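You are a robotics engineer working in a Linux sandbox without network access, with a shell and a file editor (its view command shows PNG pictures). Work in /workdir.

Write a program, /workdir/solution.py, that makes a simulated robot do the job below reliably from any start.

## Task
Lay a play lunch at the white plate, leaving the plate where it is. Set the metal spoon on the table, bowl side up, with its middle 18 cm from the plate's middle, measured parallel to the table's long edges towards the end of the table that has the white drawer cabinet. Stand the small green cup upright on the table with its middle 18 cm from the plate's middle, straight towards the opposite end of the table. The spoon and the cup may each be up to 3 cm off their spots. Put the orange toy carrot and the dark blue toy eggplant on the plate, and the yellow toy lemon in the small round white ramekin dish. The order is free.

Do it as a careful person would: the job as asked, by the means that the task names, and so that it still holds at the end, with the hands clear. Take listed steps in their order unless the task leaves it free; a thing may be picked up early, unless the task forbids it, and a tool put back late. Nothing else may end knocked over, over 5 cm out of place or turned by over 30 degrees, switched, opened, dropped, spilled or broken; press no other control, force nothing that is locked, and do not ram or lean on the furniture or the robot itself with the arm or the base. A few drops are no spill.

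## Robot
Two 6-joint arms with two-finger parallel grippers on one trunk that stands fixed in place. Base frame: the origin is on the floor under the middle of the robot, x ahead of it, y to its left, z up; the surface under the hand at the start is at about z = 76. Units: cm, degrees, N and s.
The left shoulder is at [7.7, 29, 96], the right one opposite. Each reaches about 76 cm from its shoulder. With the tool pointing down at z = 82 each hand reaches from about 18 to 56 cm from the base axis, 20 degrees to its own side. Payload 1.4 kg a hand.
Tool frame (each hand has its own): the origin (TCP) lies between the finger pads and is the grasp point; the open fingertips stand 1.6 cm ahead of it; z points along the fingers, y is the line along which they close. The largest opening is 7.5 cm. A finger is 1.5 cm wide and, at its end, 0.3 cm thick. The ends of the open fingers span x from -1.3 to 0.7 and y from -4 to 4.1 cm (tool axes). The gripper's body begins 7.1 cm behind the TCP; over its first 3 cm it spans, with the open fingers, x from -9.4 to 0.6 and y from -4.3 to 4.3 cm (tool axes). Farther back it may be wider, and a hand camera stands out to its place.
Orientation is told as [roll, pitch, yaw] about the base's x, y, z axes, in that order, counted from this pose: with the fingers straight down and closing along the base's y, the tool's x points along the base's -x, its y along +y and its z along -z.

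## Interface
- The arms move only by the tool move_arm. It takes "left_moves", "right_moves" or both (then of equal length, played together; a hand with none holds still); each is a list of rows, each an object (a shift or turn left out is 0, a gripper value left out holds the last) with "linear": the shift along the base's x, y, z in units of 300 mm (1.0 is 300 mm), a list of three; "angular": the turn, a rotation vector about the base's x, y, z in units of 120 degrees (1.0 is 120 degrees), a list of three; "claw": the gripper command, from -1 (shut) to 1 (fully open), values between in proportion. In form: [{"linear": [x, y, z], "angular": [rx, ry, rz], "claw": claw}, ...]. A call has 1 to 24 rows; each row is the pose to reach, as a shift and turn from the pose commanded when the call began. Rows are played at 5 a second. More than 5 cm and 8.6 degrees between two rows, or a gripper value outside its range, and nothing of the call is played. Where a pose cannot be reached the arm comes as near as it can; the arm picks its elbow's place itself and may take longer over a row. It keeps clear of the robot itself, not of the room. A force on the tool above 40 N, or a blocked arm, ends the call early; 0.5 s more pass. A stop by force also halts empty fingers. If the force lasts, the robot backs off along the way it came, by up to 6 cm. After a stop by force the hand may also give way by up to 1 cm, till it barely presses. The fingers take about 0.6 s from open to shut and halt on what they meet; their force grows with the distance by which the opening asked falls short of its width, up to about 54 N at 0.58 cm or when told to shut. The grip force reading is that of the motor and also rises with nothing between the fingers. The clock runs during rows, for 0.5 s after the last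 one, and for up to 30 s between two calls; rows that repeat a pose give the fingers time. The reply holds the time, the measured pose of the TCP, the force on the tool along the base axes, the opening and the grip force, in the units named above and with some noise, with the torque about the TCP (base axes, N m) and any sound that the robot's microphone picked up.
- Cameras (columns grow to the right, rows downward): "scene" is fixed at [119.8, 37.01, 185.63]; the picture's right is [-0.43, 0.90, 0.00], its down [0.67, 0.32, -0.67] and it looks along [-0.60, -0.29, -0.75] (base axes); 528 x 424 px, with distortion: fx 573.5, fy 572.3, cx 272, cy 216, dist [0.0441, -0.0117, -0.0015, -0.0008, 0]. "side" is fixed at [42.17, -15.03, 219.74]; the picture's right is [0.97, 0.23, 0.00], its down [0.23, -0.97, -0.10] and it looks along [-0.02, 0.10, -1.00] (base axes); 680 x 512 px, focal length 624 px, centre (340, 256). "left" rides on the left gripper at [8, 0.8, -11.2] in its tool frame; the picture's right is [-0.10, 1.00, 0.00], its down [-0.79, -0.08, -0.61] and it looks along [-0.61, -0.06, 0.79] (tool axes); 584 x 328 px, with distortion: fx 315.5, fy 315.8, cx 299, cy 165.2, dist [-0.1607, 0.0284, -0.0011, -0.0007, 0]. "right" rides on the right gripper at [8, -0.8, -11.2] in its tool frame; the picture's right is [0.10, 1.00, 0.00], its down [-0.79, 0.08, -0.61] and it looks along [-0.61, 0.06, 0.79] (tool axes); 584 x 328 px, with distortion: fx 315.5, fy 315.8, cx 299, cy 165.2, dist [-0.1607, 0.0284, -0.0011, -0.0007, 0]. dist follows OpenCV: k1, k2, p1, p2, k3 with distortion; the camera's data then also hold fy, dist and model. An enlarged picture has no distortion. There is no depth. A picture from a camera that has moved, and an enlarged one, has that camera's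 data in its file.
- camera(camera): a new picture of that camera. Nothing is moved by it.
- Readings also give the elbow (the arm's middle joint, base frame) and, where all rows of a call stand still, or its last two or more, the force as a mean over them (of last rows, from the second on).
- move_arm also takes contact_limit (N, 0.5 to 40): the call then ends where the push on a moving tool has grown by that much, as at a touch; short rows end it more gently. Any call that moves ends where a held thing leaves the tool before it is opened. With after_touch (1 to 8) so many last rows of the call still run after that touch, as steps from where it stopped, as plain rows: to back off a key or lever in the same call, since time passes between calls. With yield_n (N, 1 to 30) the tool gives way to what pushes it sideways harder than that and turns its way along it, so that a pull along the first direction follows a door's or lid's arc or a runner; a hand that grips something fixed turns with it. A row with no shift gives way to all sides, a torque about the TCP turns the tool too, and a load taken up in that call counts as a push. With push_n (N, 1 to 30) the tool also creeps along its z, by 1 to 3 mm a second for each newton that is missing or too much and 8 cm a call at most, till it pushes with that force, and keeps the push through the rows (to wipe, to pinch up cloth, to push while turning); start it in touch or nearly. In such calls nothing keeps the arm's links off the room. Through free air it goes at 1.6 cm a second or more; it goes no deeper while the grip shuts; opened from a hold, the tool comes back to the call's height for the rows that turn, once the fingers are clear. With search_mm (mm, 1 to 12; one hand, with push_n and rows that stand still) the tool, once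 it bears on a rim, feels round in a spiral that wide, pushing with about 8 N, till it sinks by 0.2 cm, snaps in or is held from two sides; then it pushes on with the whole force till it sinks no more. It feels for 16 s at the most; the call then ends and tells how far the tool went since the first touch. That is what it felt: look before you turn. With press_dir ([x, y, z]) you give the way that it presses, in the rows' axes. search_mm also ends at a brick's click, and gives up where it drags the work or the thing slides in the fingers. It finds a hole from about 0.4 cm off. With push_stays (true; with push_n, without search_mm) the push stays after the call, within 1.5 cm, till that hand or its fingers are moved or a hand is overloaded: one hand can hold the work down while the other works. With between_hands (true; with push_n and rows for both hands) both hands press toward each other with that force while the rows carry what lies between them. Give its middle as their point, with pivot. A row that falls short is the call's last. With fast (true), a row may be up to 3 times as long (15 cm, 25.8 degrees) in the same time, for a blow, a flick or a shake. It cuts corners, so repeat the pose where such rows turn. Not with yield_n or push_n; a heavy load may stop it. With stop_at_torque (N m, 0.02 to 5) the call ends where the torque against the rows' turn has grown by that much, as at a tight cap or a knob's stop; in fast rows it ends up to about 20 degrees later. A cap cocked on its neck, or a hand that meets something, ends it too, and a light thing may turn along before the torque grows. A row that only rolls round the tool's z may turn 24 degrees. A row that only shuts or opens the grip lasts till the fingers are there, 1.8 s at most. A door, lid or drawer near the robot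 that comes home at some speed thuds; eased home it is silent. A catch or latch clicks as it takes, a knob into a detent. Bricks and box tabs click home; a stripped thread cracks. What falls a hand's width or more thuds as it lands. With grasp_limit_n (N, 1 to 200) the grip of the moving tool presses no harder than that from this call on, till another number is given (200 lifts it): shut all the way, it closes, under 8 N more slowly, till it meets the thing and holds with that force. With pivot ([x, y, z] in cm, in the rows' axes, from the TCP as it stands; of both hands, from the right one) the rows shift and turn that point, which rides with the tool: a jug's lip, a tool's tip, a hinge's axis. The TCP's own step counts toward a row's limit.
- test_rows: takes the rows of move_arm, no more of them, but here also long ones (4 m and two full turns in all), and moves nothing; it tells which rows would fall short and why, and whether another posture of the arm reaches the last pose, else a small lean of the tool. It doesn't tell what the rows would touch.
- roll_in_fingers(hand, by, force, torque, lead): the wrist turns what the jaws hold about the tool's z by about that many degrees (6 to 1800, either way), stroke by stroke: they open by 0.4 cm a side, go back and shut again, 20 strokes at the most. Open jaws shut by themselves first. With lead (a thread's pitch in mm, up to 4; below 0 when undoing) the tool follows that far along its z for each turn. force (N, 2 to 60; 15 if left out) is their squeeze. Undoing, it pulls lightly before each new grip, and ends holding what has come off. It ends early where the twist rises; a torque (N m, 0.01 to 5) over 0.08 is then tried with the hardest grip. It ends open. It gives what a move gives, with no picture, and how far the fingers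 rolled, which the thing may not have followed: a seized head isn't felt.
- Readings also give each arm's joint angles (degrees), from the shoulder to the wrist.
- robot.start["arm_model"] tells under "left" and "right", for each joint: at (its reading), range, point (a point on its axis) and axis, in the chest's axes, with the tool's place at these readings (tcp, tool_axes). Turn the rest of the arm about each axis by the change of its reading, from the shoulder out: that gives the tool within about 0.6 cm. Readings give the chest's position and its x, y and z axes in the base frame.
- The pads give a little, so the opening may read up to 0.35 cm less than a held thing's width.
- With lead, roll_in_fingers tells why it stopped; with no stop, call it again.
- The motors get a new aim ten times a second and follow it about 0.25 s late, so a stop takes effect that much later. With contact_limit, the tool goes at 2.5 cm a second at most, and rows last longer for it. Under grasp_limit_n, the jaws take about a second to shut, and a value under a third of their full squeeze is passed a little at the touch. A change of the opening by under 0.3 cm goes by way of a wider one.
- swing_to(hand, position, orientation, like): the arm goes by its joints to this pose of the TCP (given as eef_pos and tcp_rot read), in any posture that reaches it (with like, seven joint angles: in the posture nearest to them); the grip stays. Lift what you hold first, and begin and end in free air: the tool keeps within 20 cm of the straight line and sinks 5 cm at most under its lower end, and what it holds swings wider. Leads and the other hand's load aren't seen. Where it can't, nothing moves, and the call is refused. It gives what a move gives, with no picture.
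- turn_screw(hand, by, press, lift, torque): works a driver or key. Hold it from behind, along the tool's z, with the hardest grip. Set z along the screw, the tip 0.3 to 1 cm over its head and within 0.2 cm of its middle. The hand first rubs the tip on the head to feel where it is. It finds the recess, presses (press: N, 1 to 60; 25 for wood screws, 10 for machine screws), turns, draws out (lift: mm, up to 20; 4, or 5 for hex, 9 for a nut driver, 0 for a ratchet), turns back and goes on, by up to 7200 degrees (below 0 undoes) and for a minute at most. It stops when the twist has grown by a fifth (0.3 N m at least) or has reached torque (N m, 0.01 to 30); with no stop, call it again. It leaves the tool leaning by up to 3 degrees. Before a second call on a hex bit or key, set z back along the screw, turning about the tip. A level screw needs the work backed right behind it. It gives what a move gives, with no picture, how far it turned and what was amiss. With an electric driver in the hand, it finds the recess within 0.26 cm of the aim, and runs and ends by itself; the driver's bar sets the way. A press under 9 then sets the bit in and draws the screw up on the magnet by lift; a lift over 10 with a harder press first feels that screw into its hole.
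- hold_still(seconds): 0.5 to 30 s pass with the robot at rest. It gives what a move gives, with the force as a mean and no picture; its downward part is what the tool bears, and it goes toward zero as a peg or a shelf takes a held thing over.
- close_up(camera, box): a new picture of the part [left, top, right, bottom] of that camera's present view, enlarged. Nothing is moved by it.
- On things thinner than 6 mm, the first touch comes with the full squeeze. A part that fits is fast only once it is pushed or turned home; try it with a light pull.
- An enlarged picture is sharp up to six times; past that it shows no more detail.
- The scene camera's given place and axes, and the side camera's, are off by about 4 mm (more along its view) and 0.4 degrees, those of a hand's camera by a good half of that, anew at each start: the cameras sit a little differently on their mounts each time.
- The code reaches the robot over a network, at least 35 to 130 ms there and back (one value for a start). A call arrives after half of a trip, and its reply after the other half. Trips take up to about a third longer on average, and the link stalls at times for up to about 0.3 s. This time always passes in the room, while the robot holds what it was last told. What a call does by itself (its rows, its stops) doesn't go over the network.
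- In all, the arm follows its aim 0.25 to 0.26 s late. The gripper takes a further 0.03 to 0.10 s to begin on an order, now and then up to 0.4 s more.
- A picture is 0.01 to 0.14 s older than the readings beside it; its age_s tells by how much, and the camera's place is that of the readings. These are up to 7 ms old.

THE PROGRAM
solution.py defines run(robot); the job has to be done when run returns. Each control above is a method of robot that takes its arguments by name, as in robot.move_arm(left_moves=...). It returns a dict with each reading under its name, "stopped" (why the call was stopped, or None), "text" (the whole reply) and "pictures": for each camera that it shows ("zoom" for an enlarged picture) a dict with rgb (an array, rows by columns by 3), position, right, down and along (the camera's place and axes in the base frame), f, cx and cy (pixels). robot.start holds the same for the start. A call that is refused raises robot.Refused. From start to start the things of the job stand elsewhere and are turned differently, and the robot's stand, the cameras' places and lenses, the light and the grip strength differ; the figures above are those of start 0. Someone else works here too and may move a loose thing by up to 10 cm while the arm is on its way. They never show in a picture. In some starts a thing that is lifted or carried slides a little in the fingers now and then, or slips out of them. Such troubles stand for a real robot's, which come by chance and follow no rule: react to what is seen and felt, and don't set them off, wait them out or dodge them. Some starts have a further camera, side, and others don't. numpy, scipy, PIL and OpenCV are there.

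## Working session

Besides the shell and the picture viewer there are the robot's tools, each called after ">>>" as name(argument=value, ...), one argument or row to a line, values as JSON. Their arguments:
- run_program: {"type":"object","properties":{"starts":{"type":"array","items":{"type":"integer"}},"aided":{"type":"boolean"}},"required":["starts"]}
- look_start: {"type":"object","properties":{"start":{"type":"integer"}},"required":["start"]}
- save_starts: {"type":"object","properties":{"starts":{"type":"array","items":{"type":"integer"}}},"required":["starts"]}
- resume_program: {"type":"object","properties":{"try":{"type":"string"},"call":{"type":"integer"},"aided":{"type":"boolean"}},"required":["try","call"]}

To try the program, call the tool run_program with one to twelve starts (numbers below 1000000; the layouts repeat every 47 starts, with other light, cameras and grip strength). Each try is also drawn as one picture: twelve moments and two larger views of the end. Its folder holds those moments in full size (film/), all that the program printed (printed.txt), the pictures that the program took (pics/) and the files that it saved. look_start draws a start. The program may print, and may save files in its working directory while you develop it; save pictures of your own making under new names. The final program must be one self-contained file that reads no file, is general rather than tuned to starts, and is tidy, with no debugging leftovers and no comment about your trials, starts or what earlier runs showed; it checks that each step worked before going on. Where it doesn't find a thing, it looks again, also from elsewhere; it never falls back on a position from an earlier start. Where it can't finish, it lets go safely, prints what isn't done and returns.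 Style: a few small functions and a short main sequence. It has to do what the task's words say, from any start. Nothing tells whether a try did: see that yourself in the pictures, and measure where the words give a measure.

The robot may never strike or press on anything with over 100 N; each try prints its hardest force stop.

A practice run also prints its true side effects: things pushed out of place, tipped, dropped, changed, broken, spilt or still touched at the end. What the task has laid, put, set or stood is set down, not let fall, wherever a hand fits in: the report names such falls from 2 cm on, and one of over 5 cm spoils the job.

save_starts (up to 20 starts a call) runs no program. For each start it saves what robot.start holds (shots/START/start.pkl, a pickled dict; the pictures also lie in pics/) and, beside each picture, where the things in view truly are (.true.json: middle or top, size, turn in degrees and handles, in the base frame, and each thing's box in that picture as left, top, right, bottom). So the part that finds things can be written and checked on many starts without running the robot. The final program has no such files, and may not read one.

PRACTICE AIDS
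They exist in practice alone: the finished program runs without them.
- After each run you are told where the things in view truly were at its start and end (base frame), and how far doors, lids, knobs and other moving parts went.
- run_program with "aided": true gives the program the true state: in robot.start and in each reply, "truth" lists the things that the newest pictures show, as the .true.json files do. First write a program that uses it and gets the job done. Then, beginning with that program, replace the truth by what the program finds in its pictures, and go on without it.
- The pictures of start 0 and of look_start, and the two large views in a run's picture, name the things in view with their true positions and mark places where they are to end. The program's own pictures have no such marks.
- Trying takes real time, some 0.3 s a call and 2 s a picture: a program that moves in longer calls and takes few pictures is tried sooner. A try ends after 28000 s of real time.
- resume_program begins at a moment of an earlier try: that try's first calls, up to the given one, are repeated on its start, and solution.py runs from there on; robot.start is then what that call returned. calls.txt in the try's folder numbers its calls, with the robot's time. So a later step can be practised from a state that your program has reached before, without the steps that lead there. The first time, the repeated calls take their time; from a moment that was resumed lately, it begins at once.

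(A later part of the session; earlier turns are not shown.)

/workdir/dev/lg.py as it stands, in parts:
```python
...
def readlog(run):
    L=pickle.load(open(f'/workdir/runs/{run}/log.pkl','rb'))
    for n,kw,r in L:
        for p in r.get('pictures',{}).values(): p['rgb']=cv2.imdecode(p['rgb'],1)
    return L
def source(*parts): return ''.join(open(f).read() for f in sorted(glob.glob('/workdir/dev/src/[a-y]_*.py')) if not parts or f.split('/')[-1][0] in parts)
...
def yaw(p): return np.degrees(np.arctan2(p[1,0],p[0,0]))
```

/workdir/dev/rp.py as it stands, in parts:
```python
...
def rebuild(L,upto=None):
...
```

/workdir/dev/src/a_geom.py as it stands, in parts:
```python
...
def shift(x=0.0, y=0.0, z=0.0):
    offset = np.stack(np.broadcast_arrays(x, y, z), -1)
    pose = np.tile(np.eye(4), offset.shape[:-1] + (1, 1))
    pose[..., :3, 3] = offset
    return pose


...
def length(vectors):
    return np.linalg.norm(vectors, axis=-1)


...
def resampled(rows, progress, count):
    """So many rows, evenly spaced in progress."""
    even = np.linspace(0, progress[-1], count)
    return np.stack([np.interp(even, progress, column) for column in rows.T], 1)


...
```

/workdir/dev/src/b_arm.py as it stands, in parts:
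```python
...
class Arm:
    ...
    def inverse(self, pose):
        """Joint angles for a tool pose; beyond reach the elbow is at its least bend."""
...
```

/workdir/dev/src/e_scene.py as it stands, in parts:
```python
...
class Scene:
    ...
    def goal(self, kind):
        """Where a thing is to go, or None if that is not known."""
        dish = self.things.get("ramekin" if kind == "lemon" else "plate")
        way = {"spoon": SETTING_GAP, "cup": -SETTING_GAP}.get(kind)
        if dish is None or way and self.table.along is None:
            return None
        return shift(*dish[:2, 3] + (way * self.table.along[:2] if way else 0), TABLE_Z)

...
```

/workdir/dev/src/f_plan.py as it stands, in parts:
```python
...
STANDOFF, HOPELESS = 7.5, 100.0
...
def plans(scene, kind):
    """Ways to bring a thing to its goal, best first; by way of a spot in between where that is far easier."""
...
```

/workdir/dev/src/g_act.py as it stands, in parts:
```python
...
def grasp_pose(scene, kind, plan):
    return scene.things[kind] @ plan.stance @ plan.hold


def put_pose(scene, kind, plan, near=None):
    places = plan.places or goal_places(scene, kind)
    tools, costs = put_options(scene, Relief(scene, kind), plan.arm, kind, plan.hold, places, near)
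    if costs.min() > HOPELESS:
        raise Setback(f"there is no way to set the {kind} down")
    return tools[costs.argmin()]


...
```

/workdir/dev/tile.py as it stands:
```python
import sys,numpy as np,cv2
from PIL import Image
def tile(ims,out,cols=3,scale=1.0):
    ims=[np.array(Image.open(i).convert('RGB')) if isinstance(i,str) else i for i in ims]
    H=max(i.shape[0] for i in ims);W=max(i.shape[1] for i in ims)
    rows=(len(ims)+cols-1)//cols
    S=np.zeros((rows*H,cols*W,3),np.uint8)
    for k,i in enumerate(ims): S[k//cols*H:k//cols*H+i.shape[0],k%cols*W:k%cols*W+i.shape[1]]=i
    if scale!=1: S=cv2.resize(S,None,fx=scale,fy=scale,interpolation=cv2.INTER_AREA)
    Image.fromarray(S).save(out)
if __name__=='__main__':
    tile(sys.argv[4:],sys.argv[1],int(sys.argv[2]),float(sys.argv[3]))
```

```bash
cd /workdir/dev; cat src/g_act.py src/z_debug.py; cat rp.py lg.py
```

```text
# ---------------------------------------------------------------- handling

def choose(scene, kinds):
    """The next thing to move and the plan for it: the given order, unless a later thing is much easier.

    With each setback a thing has had, one more of its best plans loses its lead.
    """
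    options = []
    for rank, kind in enumerate(kinds):
        options += [(cost + 5 * rank + 3 * scene.setbacks[kind] + 3 * (place < scene.setbacks[kind]), kind, plan)
                    for place, (cost, plan) in enumerate(plans(scene, kind)[:8])]
        if options and min(cost for cost, _, _ in options) < 5 * rank + 8:
            break
    for _, kind, plan in sorted(options, key=lambda option: option[0]):
        if rehearse(scene, kind, plan):
            return kind, plan
    return None, None


def grasp_pose(scene, kind, plan):
    return scene.things[kind] @ plan.stance @ plan.hold


def put_pose(scene, kind, plan, near=None):
    places = plan.places or goal_places(scene, kind)
    tools, costs = put_options(scene, Relief(scene, kind), plan.arm, kind, plan.hold, places, near)
    if costs.min() > HOPELESS:
        raise Setback(f"there is no way to set the {kind} down")
    return tools[costs.argmin()]


def rehearse(scene, kind, plan):
    """Whether the robot's own check passes the whole of a plan."""
    grasp, put, up = grasp_pose(scene, kind, plan), put_pose(scene, kind, plan), shift(z=5)
    poses = np.array([grasp @ shift(z=-STANDOFF), grasp, up @ grasp, up @ put, put])
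    return plan.arm.can_follow(np.vstack([plan.arm.joints, plan.arm.inverse(poses)]))


def travel(relief, arm, end, load=(), clearance=5.0, pace=4.0):
    """Go to these joint angles, keeping the hand and its load clear."""
    points = np.vstack([hand_points(arm.opening or arm.width), *load])
    arm.follow(route(relief, arm, arm.goal + arm.offset, end, points, clearance), pace)


def rise(arm, height):
    arm.go_straight(shift(z=height) @ arm.pose, pace=1.5)


def holding(arm, kind):
    return arm.opening == 0 and 0.5 * GRIPS[kind].width - 0.15 < arm.width < 1.15 * GRIPS[kind].width + 0.5


def check_hold(arm, kind):
    if not holding(arm, kind):
        raise Setback(f"the {kind} is not in the fingers")


def pick(scene, kind, plan):
    """Close in on a thing, looking twice on the way; grip it and lift it."""
    arm = plan.arm
    arm.opening = plan.opening
    travel(Relief(scene), arm, arm.inverse(grasp_pose(scene, kind, plan) @ shift(z=-STANDOFF)), clearance=3)
    for back in (4.2, 1):
        pose = scene.sight(scene.view(arm.name), kind)
        if pose is None:
            scene.expect(kind, scene.things[kind], REFUTED)
            raise Setback(f"the {kind} is not where it was")
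        arm.reach(pose @ plan.stance @ plan.hold @ shift(z=-back), pace=1.2)
    arm.reach(pose @ plan.stance @ plan.hold, pace=0.25)
    note("reach", kind=kind, error=(arm.pose - pose @ plan.stance @ plan.hold)[:3, 3].round(2))
    if arm.shortfall > 0.7:
        raise Setback(f"the fingers are blocked on the way to the {kind}")
    arm.grip(0)
    note("grip", kind=kind, width=arm.width, tool=arm.pose, short=arm.shortfall)
    check_hold(arm, kind)
    rise(arm, 2)
    note("lifted", kind=kind, view=scene.view(arm.name) and None, dz=round((arm.pose - grasp_pose(scene, kind, plan))[2, 3], 2))
    check_hold(arm, kind)


def hover(scene, kind, plan, target):
    """Carry the held thing, low over the table, to just above a tool pose."""
    relief, load = Relief(scene, kind), placed(np.linalg.inv(plan.hold), thing_points(kind))
    above = shift(z=max(relief.lift(target, load, 2.5), 0) + 1.4) @ target
    travel(relief, plan.arm, plan.arm.inverse(above), [load], clearance=1.8, pace=3)
    plan.arm.settle(0.4)
    check_hold(plan.arm, kind)


def check_dish(scene, kind, plan):
    """Follow the dish that a thing is bound for, in case it has been moved."""
    arm, dish = plan.arm, "ramekin" if kind == "lemon" else "plate"
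    note("carried", kind=kind, view=scene.view(arm.name) and None, width=arm.width)
    if dish == "ramekin":
        view = scene.view(arm.name)
        view.hide(SHAPES[kind].parts, arm.pose @ np.linalg.inv(plan.hold), 8)
        if (pose := scene.sight(view, dish)) is not None:
            scene.expect(dish, pose, KNOWN)
            return
    if any(scene.view(camera).bare_share(dish, scene.things[dish]) > 0.12 for camera in scene.fixed):
        note("bare")
        scene.expect(dish, scene.things[dish], REFUTED)
        if not any(scene.look(camera, [dish]) for camera in scene.fixed):
            raise Setback(f"the {dish} is not where it was")


def carry(scene, kind, plan):
    """Bring the held thing above its place; gives the tool pose for setting it down."""
    target = put_pose(scene, kind, plan)
    for _ in range(3):
        hover(scene, kind, plan, target)
        check_dish(scene, kind, plan)
        previous, target = target, put_pose(scene, kind, plan, near=target)
        if apart(previous, target) < 1.5 and length(changes(previous, target)[1]) < 15:
            return target
    raise Setback(f"the place for the {kind} keeps changing")


def let_go(arm, gap):
    """Open the fingers. Wedged in a dish they would lift it, so then take hold again and let go higher up."""
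    for tries_left in (2, 1, 0):
        arm.grip(arm.width + gap)
        if arm.width > arm.opening - 0.15 or not tries_left:
            return
        arm.grip(0)
        arm.reach(shift(z=0.6) @ arm.pose, pace=0.35)


def set_down(scene, kind, plan, target):
    """Line up over a tool pose, sink slowly to it and let go."""
    arm = plan.arm
    arm.reach(shift(z=max(arm.pose[2, 3] - target[2, 3] - 0.4, 0)) @ target, pace=0.8)
    arm.reach(target, pace=0.35)
    scene.expect(kind, arm.pose @ np.linalg.inv(plan.hold), KNOWN)
    note("put", kind=kind, pose=scene.things[kind], target=target, tool=arm.pose, short=arm.shortfall)
    let_go(arm, GRIPS[kind].gap)


def withdraw(scene, arm):
    """Let go of whatever is in the fingers, lift the hand clear and park it."""
    for _ in range(3):
        with suppress(Setback):
            if arm.opening == 0:
                arm.grip(arm.width + 1)
            rise(arm, 6)
            travel(Relief(scene), arm, arm.posture(*PARKED))
            return
    raise Setback(f"the {arm.name} arm cannot draw back")


def move_thing(scene, kind, plan):
    """Move one thing. After a setback, what is still held goes back to where it came from."""
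    try:
        pick(scene, kind, plan)
        set_down(scene, kind, plan, carry(scene, kind, plan))
    except Setback as setback:
        print("Setback:", setback)
        note("setback", text=str(setback)[:90])
        scene.setbacks[kind] += 1
        if holding(plan.arm, kind):
            with suppress(Setback):
                hover(scene, kind, plan, grasp_pose(scene, kind, plan))
                set_down(scene, kind, plan, grasp_pose(scene, kind, plan))
    withdraw(scene, plan.arm)


# ---------------------------------------------------------------- the job

def tour(arm, postures):
    """Take the hand through these postures, pausing at each, and park it."""
    try:
        for posture in postures:
            with suppress(Setback):
                arm.follow([posture])
            yield arm.name
    finally:
        arm.follow([arm.posture(*PARKED)])


def sweep(scene):
    """Both hands look about in turn; gives a camera's name at each stop."""
    for arm in scene.arms.values():
        yield from tour(arm, [arm.posture(*style) for style in SWEEP])


def take_stock(scene):
    """Look with the fixed cameras, then with the hands, until no place is in doubt; gives what was seen."""
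    seen, doubtful = set(), DISHES + LOOSE
    with closing(sweep(scene)) as hand_cameras:
        for camera in chain(scene.fixed, hand_cameras):
            seen |= {kind for _, kind, _ in scene.look(camera, doubtful)}
            doubtful = [kind for kind in doubtful if not scene.certain(kind)]
            note("look", things=dict(scene.things), found=[k for k in DISHES + LOOSE if k not in doubtful], camera=camera, votes={k: list(v) for k, v in scene.votes.items()})
            if not doubtful:
                break
    scene.close_votes()
    scene.table.forget_clutter_at(scene.things)
    return seen


def find_table(scene, views):
    """Lay out the table and find its cabinet's end, for which the dishes must be known."""
    scene.table = Table(views)
    if not set(DISHES) <= set(scene.things):
        take_stock(scene)
    scene.table.find_cabinet([scene.things[dish] for dish in DISHES if dish in scene.things])


def survey(scene):
    """Find the things and the table, and calibrate cameras and arms on them."""
    for arm in scene.arms.values():
        arm.opening = 0.4
        arm.follow([arm.posture(*PARKED)])
    fixed_views, hand_views = [scene.view(camera) for camera in scene.fixed], []
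    scene.table = Table(fixed_views)
    sightings = [sighting for camera in scene.fixed for sighting in scene.look(camera, DISHES + LOOSE)]
    for arm in scene.arms.values():
        hand_views += map(scene.view, tour(arm, scene.viewpoints(arm)))
    scene.calibrate(sightings, hand_views)
    scene.close_votes()
    views = [scene.corrected(view) for view in fixed_views] + hand_views
    find_table(scene, views)
    if scene.table.along is None:
        find_table(scene, views + [scene.view(camera) for camera in sweep(scene)])
    note('things1', things=dict(scene.things), arms={n:(a.base,a.offset,a.camera) for n,a in scene.arms.items()}, errors=dict(scene.errors), table=dict(vars(scene.table), white=None), beam=scene.beam)


def in_place(scene, kind):
    """Whether a thing lies as asked, with a margin for the errors of seeing."""
    goal, points = scene.goal(kind), placed(scene.things[kind], thing_points(kind))
    if goal is None:
        return False
    if kind in VEGETABLES:
        return length(points[:, :2] - goal[:2, 3]).max() < 10.3
    if kind == "lemon":
        return apart(scene.things[kind], goal) < 2.8
    return apart(scene.things[kind], goal) < 2.2 and scene.level(points).max() == TABLE_Z


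def run(robot):
    scene, undone = Scene(robot), LOOSE
    try:
        survey(scene)
        for turns_left in reversed(range(MOST_TURNS)):
            seen = take_stock(scene)
            undone = [kind for kind in LOOSE if not (kind in seen and in_place(scene, kind))]
            kind, plan = choose(scene, [kind for kind in undone if kind in seen and scene.goal(kind) is not None])
            if plan is None or not turns_left:
                break
            note("plan", kind=kind, arm=plan.arm.name, hold=plan.hold, relay=plan.places is not None)
            move_thing(scene, kind, plan)
    except (Setback, robot.Refused) as trouble:
        print("Cannot go on:", trouble)
    print("Not done: " + ", ".join(undone) if undone else "The lunch is laid.")


# ---- development only
import pickle as _pickle, time as _time, traceback as _tb
_LOG = []
NO_SIDE = True
def _pack(reply):
    out = dict(reply)
    out["pictures"] = {c: dict(p, rgb=cv2.imencode(".png", p["rgb"], [cv2.IMWRITE_PNG_COMPRESSION, 3])[1]) for c, p in reply.get("pictures", {}).items()}
    return out
class _Recorder:
    def __init__(self, robot):
        self.robot, self.start, self.Refused = robot, robot.start, robot.Refused
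        if NO_SIDE and round(robot.start["left_eef_pos"][0] * 100) % 2:
            print("no side")
            self.start = dict(robot.start, pictures={c: p for c, p in robot.start["pictures"].items() if c != "side"})
        _LOG.append(("start", {}, _pack(robot.start)))
    def __getattr__(self, name):
        def call(**kw):
            reply = getattr(self.robot, name)(**kw)
            _LOG.append((name, kw, _pack(reply)))
            return reply
        return call
def note(tag, **kw):
    _LOG.append(("note", dict(kw, tag=tag), {}))
_run = run
def run(robot):
    t0 = _time.time()
    try:
        _run(_Recorder(robot))
    except Exception:
        print(_tb.format_exc()[-1500:])
    print("real", round(_time.time() - t0), "cpu", round(_time.process_time()), "calls", len(_LOG))
    _pickle.dump(_LOG, open("log.pkl", "wb"))
# rebuild a Scene (after calibration) from a log
from lg import *
exec(source(*'abcdef'))
def draw(v,rgb,kind,pose,hidden=None):
    im=rgb.copy()
    if hidden is not None: im[hidden>0]=(im[hidden>0]*0.5+(0,0,100)).astype(np.uint8)
    cv2.drawContours(im,[c[:,None] for c in contours(v.masks[kind])],-1,(255,0,255),1)
    if pose is not None: cv2.drawContours(im,[c[:,None] for c in contours(v.cover(SHAPES[kind].parts,pose))],-1,(0,255,255),1)
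    return im
def rebuild(L,upto=None):
    r=R();r.start=L[0][2];sc=Scene(r)
    for i,(n,kw,rep) in enumerate(L[:upto]):
        if n=='move_arm':
            for a in sc.arms.values(): a.take(rep)
        if kw.get('tag')=='things1':
            for h,(b,o,c) in kw['arms'].items(): a=sc.arms[h];a.base,a.offset,a.camera=b,o,c
            sc.errors=kw['errors'];sc.table=Table.__new__(Table);vars(sc.table).update(kw['table'])
        if 'things' in kw: sc.things=dict(kw['things'])
    return sc
def view_at(sc,L,i):
    n,kw,rep=L[i];p=list(rep['pictures'].values())[0]
    v=sc.corrected(View(kw['camera'],p,sc.arms.get(kw['camera'])))
    return v,cv2.undistort(p['rgb'],v.lens,np.array(p.get('dist',np.zeros(5)),float))
import pickle,cv2,numpy as np,glob,sys,time
from tile import tile
NAMES={'spoon':'spoon','cup':'small play cup','carrot':'toy carrot','plate':'side plate','eggplant':'toy eggplant','lemon':'toy lemon','ramekin':'ramekin'}
def readlog(run):
    L=pickle.load(open(f'/workdir/runs/{run}/log.pkl','rb'))
    for n,kw,r in L:
        for p in r.get('pictures',{}).values(): p['rgb']=cv2.imdecode(p['rgb'],1)
    return L
def source(*parts): return ''.join(open(f).read() for f in sorted(glob.glob('/workdir/dev/src/[a-y]_*.py')) if not parts or f.split('/')[-1][0] in parts)
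class R:
    class Refused(Exception): pass
def yaw(p): return np.degrees(np.arctan2(p[1,0],p[0,0]))
```

```bash
cd /workdir/dev; cat src/a_geom.py src/b_arm.py
```

```text
"""Lay a play lunch: spoon and cup beside the plate, carrot and eggplant on it, lemon in the ramekin.

Things are found by fitting their outlines in the pictures. The same sightings calibrate the
cameras and the arms' joint readings against each other. Each thing is then picked and set
down along a planned path, and the table is looked over again until nothing is left to do.
Units are cm and degrees. A pose is a 4 x 4 matrix in the base frame.
"""
from collections import Counter, defaultdict, namedtuple
from contextlib import closing, suppress
from itertools import accumulate, chain, product

import cv2
import numpy as np
from scipy.optimize import least_squares
from scipy.spatial.transform import Rotation

TABLE_Z = 76.0
SETTING_GAP = 18.0
MOST_TURNS = 20
HANDS = ("left", "right")
DISHES, VEGETABLES = ("plate", "ramekin"), ("carrot", "eggplant")
LOOSE = VEGETABLES + ("lemon", "cup", "spoon")


class Setback(Exception):
    """A step did not work out; the table has to be looked over again."""


# ---------------------------------------------------------------- geometry

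def shift(x=0.0, y=0.0, z=0.0):
    offset = np.stack(np.broadcast_arrays(x, y, z), -1)
    pose = np.tile(np.eye(4), offset.shape[:-1] + (1, 1))
    pose[..., :3, 3] = offset
    return pose


def turn(axis, degrees):
    i, j = {"x": (1, 2), "y": (2, 0), "z": (0, 1)}[axis]
    angle = np.radians(degrees)
    pose = np.tile(np.eye(4), np.shape(angle) + (1, 1))
    pose[..., i, i] = pose[..., j, j] = np.cos(angle)
    pose[..., j, i], pose[..., i, j] = np.sin(angle), -np.sin(angle)
    return pose


def nudge(step):
    """The pose for a shift (step[:3]) and a rotation vector (step[3:])."""
    pose = np.eye(4)
    pose[:3, :3] = cv2.Rodrigues(np.radians(step[3:]))[0]
    pose[:3, 3] = step[:3]
    return pose


def placed(pose, points):
    """Points given in a pose's frame, in the base frame."""
    return points @ np.swapaxes(pose[..., :3, :3], -1, -2) + pose[..., None, :3, 3]


def length(vectors):
    return np.linalg.norm(vectors, axis=-1)


def apart(a, b):
    """Distance between two poses, measured along the table."""
    return length(a[..., :2, 3] - b[..., :2, 3])


def changes(a, b):
    """Shift and rotation vector from pose a to pose b, in the base frame."""
    rotation = Rotation.from_matrix(b[..., :3, :3] @ np.swapaxes(a[..., :3, :3], -1, -2))
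    return b[..., :3, 3] - a[..., :3, 3], rotation.as_rotvec(degrees=True)


def resampled(rows, progress, count):
    """So many rows, evenly spaced in progress."""
    even = np.linspace(0, progress[-1], count)
    return np.stack([np.interp(even, progress, column) for column in rows.T], 1)


def camera_pose(picture):
    columns = [picture[key] for key in ("right", "down", "along", "position")]
    return np.vstack([np.column_stack(columns), (0, 0, 0, 1)])


def rings(axis, *rows):
    """Points on circles (x, z, radius) round the given axis; their hull is one convex part."""
    angle = np.linspace(0, 2 * np.pi, 36, endpoint=False)
    circle = np.stack([np.cos(angle), np.sin(angle), 0 * angle], 1)
    circle = circle[:, ::-1] if axis == "x" else circle
    return np.vstack([circle * radius + (x, 0, z) for x, z, radius in rows])


def mirrored(*rows):
    """Points (x, y, z) together with their mirror images at -y."""
    return np.array([(x, side * y, z) for x, y, z in rows for side in (-1, 1)])


def box(xs, half_width, zs):
    return mirrored(*product(xs, [half_width], zs))


# A thing's frame has its origin on the surface under its middle, x along it and z up.
# parts: convex parts of its outline; core: (x, z, radius) where it looks thickest.
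Shape = namedtuple("Shape", "parts core round")
SHAPES = {
    "plate": Shape([rings("z", (0, 1.9, 9.9))], (0, 1.9, 8.5), True),
    "ramekin": Shape([rings("z", (0, 4.45, 4.5))], (0, 4.45, 3.9), True),
    "cup": Shape([rings("z", (0, 0, 2.1), (0, 5.6, 3), (0, 6, 3))], (0, 4, 2.8), True),
    "lemon": Shape([rings("x", *[(side * x, 2.55, radius) for side in (-1, 1) for x, radius in
                                 ((0.4, 2.53), (1.2, 2.33), (2, 1.9), (2.6, 1.35), (3.5, 0.3))])],
                   (0, 2.55, 2.5), False),
    "carrot": Shape([rings("x", (-5.6, 0.4, 0.3), (0, 1.66, 1.66), (2, 2, 2),
                           (2.9, 2.15, 1.8), (5.6, 2.7, 0.85))], (1.6, 1.95, 1.95), False),
    "eggplant": Shape([rings("x", (-4.5, 1.1, 0.42), (-2.5, 1.25, 1.14), (2.6, 1.55, 1.5),
                             (3.6, 1.6, 1.35), (4.2, 1.65, 0.92), (4.5, 1.65, 0.4))],
                      (2.3, 1.55, 1.55), False),
    "spoon": Shape([rings("z", (4.6, 1.45, 1.3), (5.3, 1.4, 1.72), (6.1, 1.3, 1.95),
                          (6.9, 1.2, 1.82), (7.6, 1.15, 1.55), (8.3, 1.1, 1.1)),
                    mirrored((3.4, 0.3, 1.6), (2.2, 0.28, 1.8), (1, 0.28, 1.5), (-2.6, 0.42, 0.9)),
                    mirrored((-2.6, 0.42, 0.95), (-2.6, 0.42, 0.7), (-6, 0.53, 0.15), (-6, 0.53, 0.35)),
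                    mirrored((-6, 0.53, 0.35), (-7.2, 0.55, 0.05), (-9, 0.55, 0.3), (-9.45, 0.2, 0.45))],
                   (6.1, 1.3, 1.6), False),
}


def gripper_parts(opening):
    """Both fingers and the gripper's body, as convex parts in the tool frame."""
    z, across = np.array(list(product((1.6, 1.1, 0.6, 0, -0.6, -1.2, -2, -3.4, -5), (0, 0.5, 1)))).T
    x = 0.6 - across * np.interp(z, (-5, -3.4, 1.6), (10, 6.3, 1.5))
    thickness = np.interp(z, (-5, -1.7, 1.6), (2.7, 1.2, 0.3))
    finger = np.vstack([np.c_[x, opening / 2 + thickness, z], np.c_[x, opening / 2 + 0 * z, z][::2]])
    body = mirrored(*[(x, y, z) for x in (0.6, -4.4, -9.4) for y, z in
                      ((0, -5), (opening / 2 + 2.7, -5), (opening / 2 + 2.7, -7), (4.3, -7), (4.3, -10))])
    return [finger, finger * (1, -1, 1), body]


# ---------------------------------------------------------------- arms

UPPER_ARM, FOREARM, FOREARM_BEND, WRIST, SHOULDER_OUT = 26.4, 25.22, 13.76, 7.4, 2.0
TOOL = np.array([4.39, 0.0, 16.63])
JOINTS = [0, 1, 3, 4, 5, 6]  # the third of the seven readings is a fixed joint
LEAST_BEND = 10
FRICTION, FRICTION_PER_CM = np.array([0.15, 0, 0, 0.25, 0.25, 0.2]), np.array([0, 0.013, 0.011, 0, 0, 0])
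FULL_OPENING, GRIP_FORCE = 7.5, 35
HAND_CAMERA = box((7.4, 10.3), 2.3, (-10.8, -13.8))
LINKS = ([box((-4, 5.5), 4.5, (-10, 4))], [box((-3.5, 3.5), 3.8, (-28, 4))], [box((-7, 3), 3.8, (-27, 3))],
         [box((-3.5, 3.5), 4, (-9, 4))], [box((-14, 0), 3.5, (-19, -10)), box((0, 8), 1, (-13, -10)), HAND_CAMERA])


class Arm:
    """One arm. Joint angles are true ones, that is readings plus the calibrated offsets."""

    def __init__(self, robot, name):
        model = robot.start["arm_model"][name]
        self.robot, self.name, self.sign = robot, name, 1 if name == "left" else -1
        self.base = np.array(robot.start["chest position"]) + np.array(model["point"][0]) * (1, 1, 0)
        self.low, self.high = np.array(model["range"])[JOINTS].T
        self.low[2] = FOREARM_BEND + LEAST_BEND
        self.offset = np.zeros(6)
        self.take(robot.start)
        self.camera = np.linalg.inv(self.pose) @ camera_pose(robot.start["pictures"][name])
        self.opening = FULL_OPENING
        self.aim = self.goal = self.reading

    def take(self, reply):
        """Keep a reply's readings."""
        self.reading = np.array(reply[self.name + "_joint angles"])[JOINTS]
        self.width = reply[self.name + "_grip_width"]

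    def correct(self, error):
        """Take over an error vector from the calibration."""
        self.camera = self.camera @ nudge(error[:6])
        self.offset, self.base = self.offset + error[6:12], self.base + error[12:]

    @property
    def joints(self):
        return self.reading + self.offset

    @property
    def pose(self):
        return self.forward(self.joints)

    def frames(self, joints):
        """The poses of the base, the upper arm's end, the forearm's end, the wrist and the tool."""
        swing, shoulder, elbow, wrist, tip, roll = np.moveaxis(joints, -1, 0)
        steps = (shift(*self.base) @ turn("z", -self.sign * swing),
                 shift(x=SHOULDER_OUT) @ turn("y", shoulder) @ shift(z=UPPER_ARM),
                 turn("y", elbow - FOREARM_BEND) @ shift(z=FOREARM),
                 turn("y", wrist + FOREARM_BEND) @ shift(z=WRIST),
                 turn("x", self.sign * (90 - tip)) @ turn("z", -self.sign * roll) @ shift(*TOOL))
        return list(accumulate(steps, np.matmul))

    def forward(self, joints):
        return self.frames(joints)[-1]

    def parts(self):
        """The arm's present shape, as convex parts in the base frame."""
        frames = self.frames(self.joints)
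        links = [placed(frame, part) for frame, parts in zip(frames, LINKS) for part in parts]
        return links + [placed(frames[-1], part) for part in gripper_parts(self.width)]

    def inverse(self, pose):
        """Joint angles for a tool pose; beyond reach the elbow is at its least bend."""
        x, y, height = np.moveaxis(pose[..., :3, 3] - pose[..., :3, :3] @ TOOL - self.base, -1, 0)
        swing = np.degrees(np.arctan2(y, x))
        local = turn("z", -swing) @ pose
        pitch = np.arctan2(local[..., 0, 2], local[..., 2, 2]) % (2 * np.pi)
        tip = np.arcsin(np.clip(local[..., 1, 2], -1, 1))
        roll = np.arctan2(local[..., 1, 0], local[..., 1, 1])
        out, up = np.hypot(x, y) - SHOULDER_OUT - WRIST * np.sin(pitch), height - WRIST * np.cos(pitch)
        cosine = (out ** 2 + up ** 2 - UPPER_ARM ** 2 - FOREARM ** 2) / (2 * UPPER_ARM * FOREARM)
        bend = np.arccos(np.clip(cosine, -1, np.cos(np.radians(LEAST_BEND))))
        shoulder = np.arctan2(out, up) - np.arctan2(FOREARM * np.sin(bend), UPPER_ARM + FOREARM * np.cos(bend))
        shoulder, elbow = np.degrees(shoulder), np.degrees(bend) + FOREARM_BEND
        return np.stack([-self.sign * swing, shoulder, elbow, np.degrees(pitch) - shoulder - elbow,
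                         90 + self.sign * np.degrees(tip), -self.sign * np.degrees(roll)], -1)

    def posture(self, swing, radius, z, tilt, twist=0):
        """Joint angles that hold the tool so far out from the arm's base; swing counts inward."""
        return self.inverse(shift(*self.base[:2], z) @ turn("z", -self.sign * swing) @ shift(x=radius)
                            @ turn("z", -self.sign * twist) @ turn("y", 180 - tilt))

    def lead(self, steps):
        """How far the aim must run ahead of each joint to overcome its friction."""
        least = FRICTION + FRICTION_PER_CM * length(self.pose[:2, 3] - self.base[:2])
        return np.sign(steps) * np.clip(np.sign(steps) * (self.aim - self.reading), least, 1.4)

    def follow(self, path, pace=4.0):
        """Move along a list of joint angles at pace cm a row."""
        stops = np.vstack([self.goal, np.array(path) - self.offset])
        fine = resampled(stops, np.arange(len(stops)), 20 * len(stops))
        aims = np.vstack([self.aim, fine[1:] + self.lead(np.diff(fine, axis=0))])
        distance, angle = changes(self.forward(aims[:-1]), self.forward(aims[1:]))
        progress = np.r_[0, np.cumsum(np.maximum(length(distance) / pace, length(angle) / 8) + 1e-9)]
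        aims, self.goal = resampled(aims, progress, int(progress[-1]) + 2)[1:], stops[-1]
        for first in range(0, len(aims), 24):
            self.play(aims[first:first + 24])

    def go_straight(self, pose, pace):
        """Move the tool along a straight line."""
        start = self.forward(self.goal + self.offset)
        distance, angle = changes(start, pose)
        poses = [shift(*start[:3, 3]) @ nudge(part * np.r_[distance, angle]) @ shift(*-start[:3, 3]) @ start
                 for part in np.linspace(0.1, 1, 10)]
        self.follow(np.clip(self.inverse(np.array(poses)), self.low, self.high - 1), pace)

    def reach(self, pose, pace):
        self.go_straight(pose, pace)
        self.settle()

    def settle(self, tolerance=0.2):
        """Soft joints stop short: correct the aim until the readings agree with the goal, or stop pushing."""
        for tries_left in (3, 2, 1, 0):
            if self.shortfall < tolerance:
                return
            error = self.goal - self.reading
            self.play([self.goal + self.lead(error * (abs(error) > 0.12)) if tries_left else self.reading] * 2)

    @property
    def shortfall(self):
        """How far the tool is from where it was sent."""
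        return length(changes(self.forward(self.reading), self.forward(self.goal))[0])

    def grip(self, opening):
        self.opening = np.clip(opening, 0, FULL_OPENING)
        self.play([self.aim] * 2, grasp_limit_n=GRIP_FORCE)

    def rows(self, aims):
        """Joint aims as the rows that the robot takes."""
        shifts, turns = changes(self.forward(self.aim), self.forward(np.array(aims)))
        return {self.name + "_moves": [{"linear": (linear / 30).tolist(), "angular": (angular / 120).tolist(),
                                        "claw": float(2 * self.opening / FULL_OPENING - 1)}
                                       for linear, angular in zip(shifts, turns)]}

    def can_follow(self, path):
        progress = np.r_[0, np.cumsum(length(np.diff(path, axis=0)) + 1e-9)]
        aims = resampled(np.array(path), progress, 24) - self.offset
        return "fall short" not in self.robot.test_rows(**self.rows(aims))["text"]

    def play(self, aims, **limits):
        """One call of move_arm; anything but a clean end is a setback."""
        try:
            reply = self.robot.move_arm(**self.rows(aims), **limits)
        except self.robot.Refused as refusal:
            self.goal = self.aim
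            raise Setback(f"a move of the {self.name} arm was refused ({refusal})") from refusal
        self.take(reply)
        self.aim = aims[-1]
        if reply["stopped"] or "out of reach" in reply["text"]:
            self.aim = self.goal = self.reading
            raise Setback(f"the {self.name} arm stopped early ({reply['stopped'] or 'out of reach'})")
```

```bash
cd /workdir/dev; cat src/e_scene.py; cat > t68.py <<'E'
from rp import *
L=readlog('019_start68')
for i,(n,kw,r) in enumerate(L[236:],236):
    print(i,n,kw.get('tag',''),kw.get('camera',''),r.get('text','')[:600] if n=='test_rows' else '')
sc=rebuild(L)
print(sc.things['spoon'][:3,3],yaw(sc.things['spoon']),sc.goal('spoon')[:3,3])
for c,p in plans(sc,'spoon'): print(round(c,1),p.arm.name,p.opening,p.places is not None)
E
python3 t68.py
```

```text
# ---------------------------------------------------------------- looking

# Postures of a hand, as in Arm.posture. SURVEY and LOOKOUT leave the swing open.
SURVEY = ((26, 100, -5, 0), (44, 93, 10, 60), (30, 102, 20, -25), (44, 93, 10, -60), (27, 102, 10, 30))
LOOKOUT, PARKED = (28, 114, 35), (-50, 25, 101, 10)
SWEEP = ((-35, 26, 100, -5), (5, 26, 100, -5), (45, 26, 100, -5),
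         (30, 30, 102, 20), (-10, *LOOKOUT), (-30, 30, 102, 20))
# The beam that carries both arms, in slices.
BEAM = np.array([box((-7.5, 16), 5.3, (78.5, 86.5)) + (0, y, 0) for y in np.linspace(-37, 37, 8)])
LEAST_SUPPORT = {"plate": 0.6, "ramekin": 0.6, "spoon": 0.6, "carrot": 0.4, "eggplant": 0.4, "lemon": 0.35, "cup": 0.4}
# Each sighting is a vote for a thing's place, weighted by how clear it is; so is what was known before.
CERTAIN, KNOWN, REFUTED = 0.8, 0.45, -0.4
# The dishes' heights over the distance from their middles.
PLATE_PROFILE = ((0, 5.5, 9.6, 10), (0.65, 0.65, 2, 2))
RAMEKIN_PROFILE = ((0, 3, 3.8, 3.95, 4.5), (0.8, 0.8, 1.8, 4.6, 4.6))


class Scene:
    """The robot's arms and cameras, and where the things were last seen."""

    def __init__(self, robot):
        self.robot = robot
        self.arms = {name: Arm(robot, name) for name in HANDS}
        self.fixed = [camera for camera in ("scene", "side") if camera in robot.start["pictures"]]
        self.errors, self.setbacks, self.votes = {}, Counter(), defaultdict(list)
        self.things, self.table, self.beam = {}, None, BEAM

    def view(self, camera, part=None):
        """A new picture, or a close-up of part of it, with the robot's own body masked."""
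        if part is None:
            picture = self.robot.camera(camera=camera)["pictures"][camera]
        else:
            picture = self.robot.close_up(camera=camera, box=part)["pictures"]["zoom"]
        view = self.corrected(View(camera, picture, self.arms.get(camera)))
        others = [part for arm in self.arms.values() if arm is not view.arm for part in arm.parts()]
        view.hide([*self.beam, *others], np.eye(4), 0 if view.arm else 0.6 * view.scale(shift(z=TABLE_Z)))
        return view

    def corrected(self, view):
        view.pose = view.corrected_pose(self.errors.get(view.camera, NO_ERROR))
        return view

    def close_up(self, view, kind, pose):
        size = np.array(view.hidden.shape[::-1])
        half = view.scale(pose) * (14 if kind in ("plate", "spoon") else 9) * size / size[1]
        middle = np.clip(view.project(pose[None, :3, 3])[0], half, size - half)
        return self.view(view.camera, np.r_[middle - half, middle + half].tolist())

    def in_the_way(self, view, kind):
        """The part of a view whose colours could be taken for this thing."""
        hidden = view.off_table * (kind not in ("carrot", "lemon", "cup"))
        for other in {"ramekin": ("plate",), "spoon": DISHES + LOOSE[:-1]}.get(kind, ()):
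            if other in self.things:
                hidden = hidden | grown(view.cover(solid(other), self.things[other]), 2)
        return hidden

    def level(self, points):
        """Height of the table, or of the plate or ramekin on it, under these points."""
        heights = [np.interp(length(points[..., :2] - self.things[dish][:2, 3]), *profile, right=0)
                   for dish, profile in zip(DISHES, (PLATE_PROFILE, RAMEKIN_PROFILE)) if dish in self.things]
        return TABLE_Z + np.max(heights + [0 * points[..., 0]], 0)

    def goal(self, kind):
        """Where a thing is to go, or None if that is not known."""
        dish = self.things.get("ramekin" if kind == "lemon" else "plate")
        way = {"spoon": SETTING_GAP, "cup": -SETTING_GAP}.get(kind)
        if dish is None or way and self.table.along is None:
            return None
        return shift(*dish[:2, 3] + (way * self.table.along[:2] if way else 0), TABLE_Z)

    def search(self, view, kind, near=None, within=np.inf, freedom=ON_TABLE):
        """What looks like a thing in a view; likelier first, given the pose near which it is expected."""
        def plausible(pose):
            reach = min(length(pose[:2, 3] - arm.base[:2]) for arm in self.arms.values())
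            return reach < 78 and self.table.margin(pose[:3, 3]) > -4 and away(pose) < within

        def away(pose):
            return 0 if near is None else apart(pose, near)

        found = candidates(view, kind, plausible, freedom, self.in_the_way(view, kind))
        return sorted(found, key=lambda sighting: min(away(sighting.pose) / 40, 0.6) - sighting.clarity)

    def refine(self, view, kind, pose, bands=WIDE_BANDS[1:]):
        """Fit a thing again, lying on whatever is under it."""
        level = TABLE_Z if kind in DISHES else min(self.level(core_of(kind, pose)), TABLE_Z + 1.3)
        return fit(view, kind, shift(z=level - pose[2, 3]) @ pose, ON_TABLE, self.in_the_way(view, kind), bands)

    def find(self, kind, view):
        """A thing's best sighting and its view. A fixed camera checks each guess in a close-up."""
        last, results = self.things.get(kind), []
        for guess in [sighting.pose for sighting in self.search(view, kind, last)[:3]] + [last] * (last is not None):
            close = view if view.arm else self.close_up(view, kind, guess)
            for rough in self.search(close, kind, guess, 12)[:1]:
                sighting = self.refine(close, kind, rough.pose)
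                if convincing(kind, sighting):
                    results.append((self.certainty(kind, sighting.pose) + sighting.clarity, close, sighting))
            if results and results[-1][0] > 0.9:
                break
        return max(results, key=lambda result: result[0])[1:] if results else None

    def look(self, camera, kinds):
        """Update the things that a camera finds; gives their (view, kind, sighting)."""
        view, found = self.view(camera), []
        for kind in kinds:
            if result := self.find(kind, view):
                close, sighting = result
                self.votes[kind].append((sighting.pose, sighting.clarity))
                self.things[kind], _ = max(self.votes[kind], key=lambda vote: self.certainty(kind, vote[0]) + vote[1])
                found.append((close, kind, sighting))
        return found

    def certainty(self, kind, pose):
        """The weight of all votes for about this place."""
        return sum(weight for other, weight in self.votes[kind] if apart(pose, other) < 2.5)

    def certain(self, kind):
        return kind in self.things and self.certainty(kind, self.things[kind]) > CERTAIN

    def expect(self, kind, pose, weight):
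        """Put one vote in place of all earlier ones."""
        self.things[kind], self.votes[kind] = pose, [(pose, weight)]

    def close_votes(self):
        for kind, pose in self.things.items():
            self.expect(kind, pose, KNOWN * self.certain(kind))

    def sight(self, view, kind):
        """A thing's pose as a hand's camera shows it from close by; None if it is not about where it was."""
        expected, hidden = self.things[kind], self.in_the_way(view, kind)
        for other in set(LOOSE) & set(self.things):
            if view.scale(expected) < view.scale(self.things[other]) < view.lens[0, 0] / 5:
                hidden = hidden | view.cover(SHAPES[other].parts, self.things[other])
        sighting = fit(view, kind, expected, NEARLY_ON_TABLE, hidden)
        note("target", kind=kind, pose=sighting.pose, expected=expected, support=sighting.support, visible=sighting.visible, view=view.pose)
        distance, _ = changes(expected, sighting.pose)
        pose = shift(*distance) @ expected if SHAPES[kind].round else sighting.pose
        moved = length(distance) > 3 or length(changes(expected, pose)[1]) > 30
        if moved or sighting.support < 0.5 or sighting.visible < 0.3:
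            return None
        # One picture leaves the depth open: of the places on the ray, take the likeliest.
        ray, weight = core_of(kind, pose) - view.pose[:3, 3], np.array([1, 1, 3])
        return shift(*-ray * (distance @ (weight * ray)) / (ray @ (weight * ray))) @ pose

    def viewpoints(self, arm):
        """Postures from which the hand's camera sees the most things, and the table's far ends."""
        marks, chosen = np.reshape([pose[:3, 3] for pose in self.things.values()], (-1, 3)), []
        for style in SURVEY:
            postures = np.array([arm.posture(swing, *style) for swing in range(-60, 61, 10)])
            x, y, z = np.moveaxis(placed(np.linalg.inv(arm.forward(postures) @ arm.camera), marks), -1, 0)
            inside = np.min([0.9 * z - abs(x), 0.5 * z - abs(y), abs(x) - 0.7 * y - 0.05 * z], 0) / abs(z)
            safe = (style[0] <= 30) | self.over_table(arm, postures)
            chosen += [postures[np.argmax(np.clip(inside, 0, 0.15).sum(1) + safe)]] * int(safe.any())
        inward, outward, sideways = (arm.posture(swing, *LOOKOUT) for swing in (25, -45, -90))
        return chosen + [inward, outward] + [sideways] * int(self.over_table(arm, sideways, 10))

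    def over_table(self, arm, joints, margin=0):
        return self.table.margin(arm.forward(joints)[..., :3, 3]) > margin

    def calibrate(self, fixed_sightings, hand_views):
        """Calibrate on the things: first from a wide search in the hands' views, then where they now should be."""
        marks = [kind for kind in self.things if kind != "spoon"]
        fixed_sightings = [(view, kind, s) for view, kind, s in fixed_sightings if apart(s.pose, self.things[kind]) < 7]
        for wide in (True, False, False):
            sightings = [(view, kind, sighting) for view, kind, sighting in fixed_sightings if kind in marks]
            for view, kind in product(hand_views, marks):
                pose = self.things[kind]
                if wide:
                    found = self.search(view, kind, pose, 12, ROUGHLY_ON_TABLE)[:1]
                else:
                    found = [fit(view, kind, pose, ROUGHLY_ON_TABLE, self.in_the_way(view, kind))]
                sightings += [(view, kind, s) for s in found if s.support > 0.7 and s.visible > 0.55]
            self.errors.update(calibration(sightings) if sightings else {})
            for view in hand_views:
                self.corrected(view)
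            fixed_sightings = [(self.corrected(view), kind, self.refine(view, kind, sighting.pose, WIDE_BANDS))
                               for view, kind, sighting in fixed_sightings]
            self.things.update({kind: sighting.pose for _, kind, sighting in fixed_sightings[::-1]})
        self.beam = BEAM + np.mean([self.errors.get(name, NO_ERROR)[12:] for name in HANDS], 0)
        for name, arm in self.arms.items():
            arm.correct(self.errors.pop(name, NO_ERROR))


def convincing(kind, sighting):
    return sighting.support > LEAST_SUPPORT[kind] and sighting.visible > 0.35


def solid(kind):
    """A thing's parts with what its outline leaves out: the dishes' sides, the underside of the spoon's bowl."""
    parts = SHAPES[kind].parts
    if kind in DISHES:
        return [np.vstack([parts[0], parts[0] * (0.9, 0.9, 0)])]
    return parts + [mirrored((6.3, 0.3, 0))] * (kind == "spoon")
236 close_up  scene 
237 close_up  scene 
238 close_up  scene 
239 close_up  scene 
240 close_up  scene 
241 note look scene 
242 test_rows   right hand would fall short: row 10, 11, 12, 13, 14, 15 (row 10: joint 6 at its end (1 is at the shoulder); short by 2.4 cm and 128.0 degrees; another posture of the arm reaches the last pose)
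243 test_rows   right hand would fall short: row 22 (row 22: the arm can't take that pose from this posture; short by 2.3 cm and 330.0 degrees; another posture of the arm reaches the last pose)
244 test_rows   right hand would fall short: row 10, 11, 12, 13, 14, 15 (row 10: joint 6 at its end (1 is at the shoulder); short by 2.4 cm and 128.0 degrees; another posture of the arm reaches the last pose)
245 test_rows   right hand would fall short: row 22 (row 22: the arm can't take that pose from this posture; short by 2.3 cm and 330.0 degrees; another posture of the arm reaches the last pose)
[ 26.73322641 -10.03031316  76.00038467] -29.820243328839293 [56.52245819  0.93817341 76.        ]
14.0 right 3.5999999999999996 False
18.0 right 2.3 False
21.5 right 3.5999999999999996 False
25.5 right 2.3 False
```

```bash
cd /workdir/dev; cat > t68.py <<'E'
from rp import *
exec(source('g'))
np.set_printoptions(precision=1,suppress=True,linewidth=200)
L=readlog('019_start68')
sc=rebuild(L)
a=sc.arms['right']
print(a.low,a.high,a.offset, L[0][2]['arm_model']['right']['range'])
for c,p in plans(sc,'spoon'):
    print(round(c,1),p.arm.name,p.opening,p.places is not None)
    grasp, put, up = grasp_pose(sc, 'spoon', p), put_pose(sc, 'spoon', p), shift(z=5)
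    poses = np.array([grasp @ shift(z=-STANDOFF), grasp, up @ grasp, up @ put, put])
    path=np.vstack([a.joints,a.inverse(poses)])
    print(path)
    progress = np.r_[0, np.cumsum(length(np.diff(path, axis=0)) + 1e-9)]
    aims = resampled(np.array(path), progress, 24) - a.offset
    if c<15 or 21<c<22: print(aims)
E
python3 t68.py
```

```text
[-148.   -88.    23.8  -88.     2.  -118. ] [173. 118. 175.  88. 178. 118.] [ 0.4  0.2 -0.   2.4  2.7  4.9] [[-148.0, 173.0], [-88.0, 118.0], [0.0, 0.0], [2.0, 175.0], [-88.0, 88.0], [2.0, 178.0], [-118.0, 118.0]]
14.0 right 3.5999999999999996 False
[[ -50.    -3.8  100.4   73.3   89.9   -0.3]
 [  38.2   14.2  118.4   55.2   71.5 -113.3]
 [  42.9   22.   127.5   36.7   70.9 -108.3]
 [  42.9   14.5  123.4   48.3   70.9 -108.3]
 [  31.5   72.6   23.8   58.6   90.7    1.4]
 [  31.5   73.3   33.7   48.1   90.7    1.4]]
[[ -50.4   -4.   100.4   70.9   87.2   -5.2]
 [ -41.    -2.1  102.3   69.    85.2  -17.2]
 [ -31.7   -0.2  104.2   67.1   83.3  -29.2]
 [ -22.3    1.7  106.1   65.1   81.3  -41.2]
 [ -13.     3.6  108.1   63.2   79.4  -53.2]
 [  -3.6    5.5  110.    61.3   77.4  -65.2]
 [   5.8    7.4  111.9   59.4   75.5  -77.2]
 [  15.1    9.3  113.8   57.4   73.5  -89.2]
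 [  24.5   11.2  115.7   55.5   71.5 -101.2]
 [  33.9   13.1  117.6   53.6   69.6 -113.1]
 [  39.6   17.   122.    45.4   68.5 -116.2]
 [  42.5   20.8  127.    35.6   68.2 -113.2]
 [  42.3   15.3  121.5   46.1   68.6 -111.1]
 [  41.2   21.   111.8   47.1   70.5 -100.4]
 [  40.1   26.6  102.1   48.1   72.4  -89.7]
 [  39.    32.3   92.4   49.1   74.3  -79.1]
 [  37.9   38.    82.7   50.1   76.2  -68.4]
 [  36.8   43.6   73.    51.1   78.2  -57.7]
 [  35.7   49.3   63.3   52.1   80.1  -47. ]
 [  34.5   55.    53.6   53.1   82.   -36.3]
 [  33.4   60.6   43.9   54.1   83.9  -25.6]
 [  32.3   66.3   34.2   55.1   85.9  -14.9]
 [  31.2   71.9   24.5   56.1   87.8   -4.3]
 [  31.1   73.    33.7   45.6   87.9   -3.5]]
18.0 right 2.3 False
[[ -50.    -3.8  100.4   73.3   89.9   -0.3]
 [  38.2   14.2  118.4   55.2   71.5 -113.3]
 [  42.9   22.   127.5   36.7   70.9 -108.3]
 [  42.9   14.5  123.4   48.3   70.9 -108.3]
 [  31.5   72.6   23.8   58.6   90.7    1.4]
 [  31.5   73.3   33.7   48.1   90.7    1.4]]
21.5 right 3.5999999999999996 False
[[ -50.    -3.8  100.4   73.3   89.9   -0.3]
 [  25.8   25.4  110.4   55.8   73.6   53.9]
 [  29.6   32.8  119.    38.7   72.9   57.8]
 [  29.6   25.2  116.3   49.    72.9   57.8]
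 [  40.7   76.    23.8   71.5  113.5 -111.2]
 [  40.7   79.7   27.4   64.1  113.5 -111.2]]
[[ -50.4   -4.   100.4   70.9   87.2   -5.2]
 [ -39.     0.4  101.9   68.3   84.7    3. ]
 [ -27.6    4.8  103.4   65.6   82.3   11.1]
 [ -16.2    9.2  104.9   63.    79.8   19.3]
 [  -4.9   13.5  106.4   60.4   77.4   27.4]
 [   6.5   17.9  107.9   57.7   74.9   35.6]
 [  17.9   22.3  109.4   55.1   72.5   43.7]
 [  26.3   27.   112.5   49.2   70.7   50. ]
 [  29.    32.3  118.7   36.9   70.2   52.8]
 [  29.3   25.3  115.7   46.7   70.4   51.8]
 [  30.1   29.1  108.9   48.4   73.4   39.3]
 [  30.9   32.8  102.    50.    76.4   26.8]
 [  31.7   36.6   95.1   51.7   79.4   14.3]
 [  32.5   40.3   88.3   53.4   82.5    1.7]
 [  33.4   44.1   81.4   55.    85.5  -10.8]
 [  34.2   47.9   74.6   56.7   88.5  -23.3]
 [  35.    51.6   67.7   58.4   91.5  -35.8]
 [  35.8   55.4   60.9   60.    94.5  -48.4]
 [  36.6   59.2   54.    61.7   97.5  -60.9]
 [  37.5   62.9   47.1   63.4  100.5  -73.4]
 [  38.3   66.7   40.3   65.1  103.5  -85.9]
 [  39.1   70.4   33.4   66.7  106.5  -98.4]
 [  39.9   74.2   26.6   68.4  109.6 -111. ]
 [  40.2   79.5   27.4   61.7  110.8 -116. ]]
25.5 right 2.3 False
[[ -50.    -3.8  100.4   73.3   89.9   -0.3]
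 [  25.8   25.4  110.4   55.8   73.6   53.9]
 [  29.6   32.8  119.    38.7   72.9   57.8]
 [  29.6   25.2  116.3   49.    72.9   57.8]
 [  40.7   76.    23.8   71.5  113.5 -111.2]
 [  40.7   79.7   27.4   64.1  113.5 -111.2]]
```

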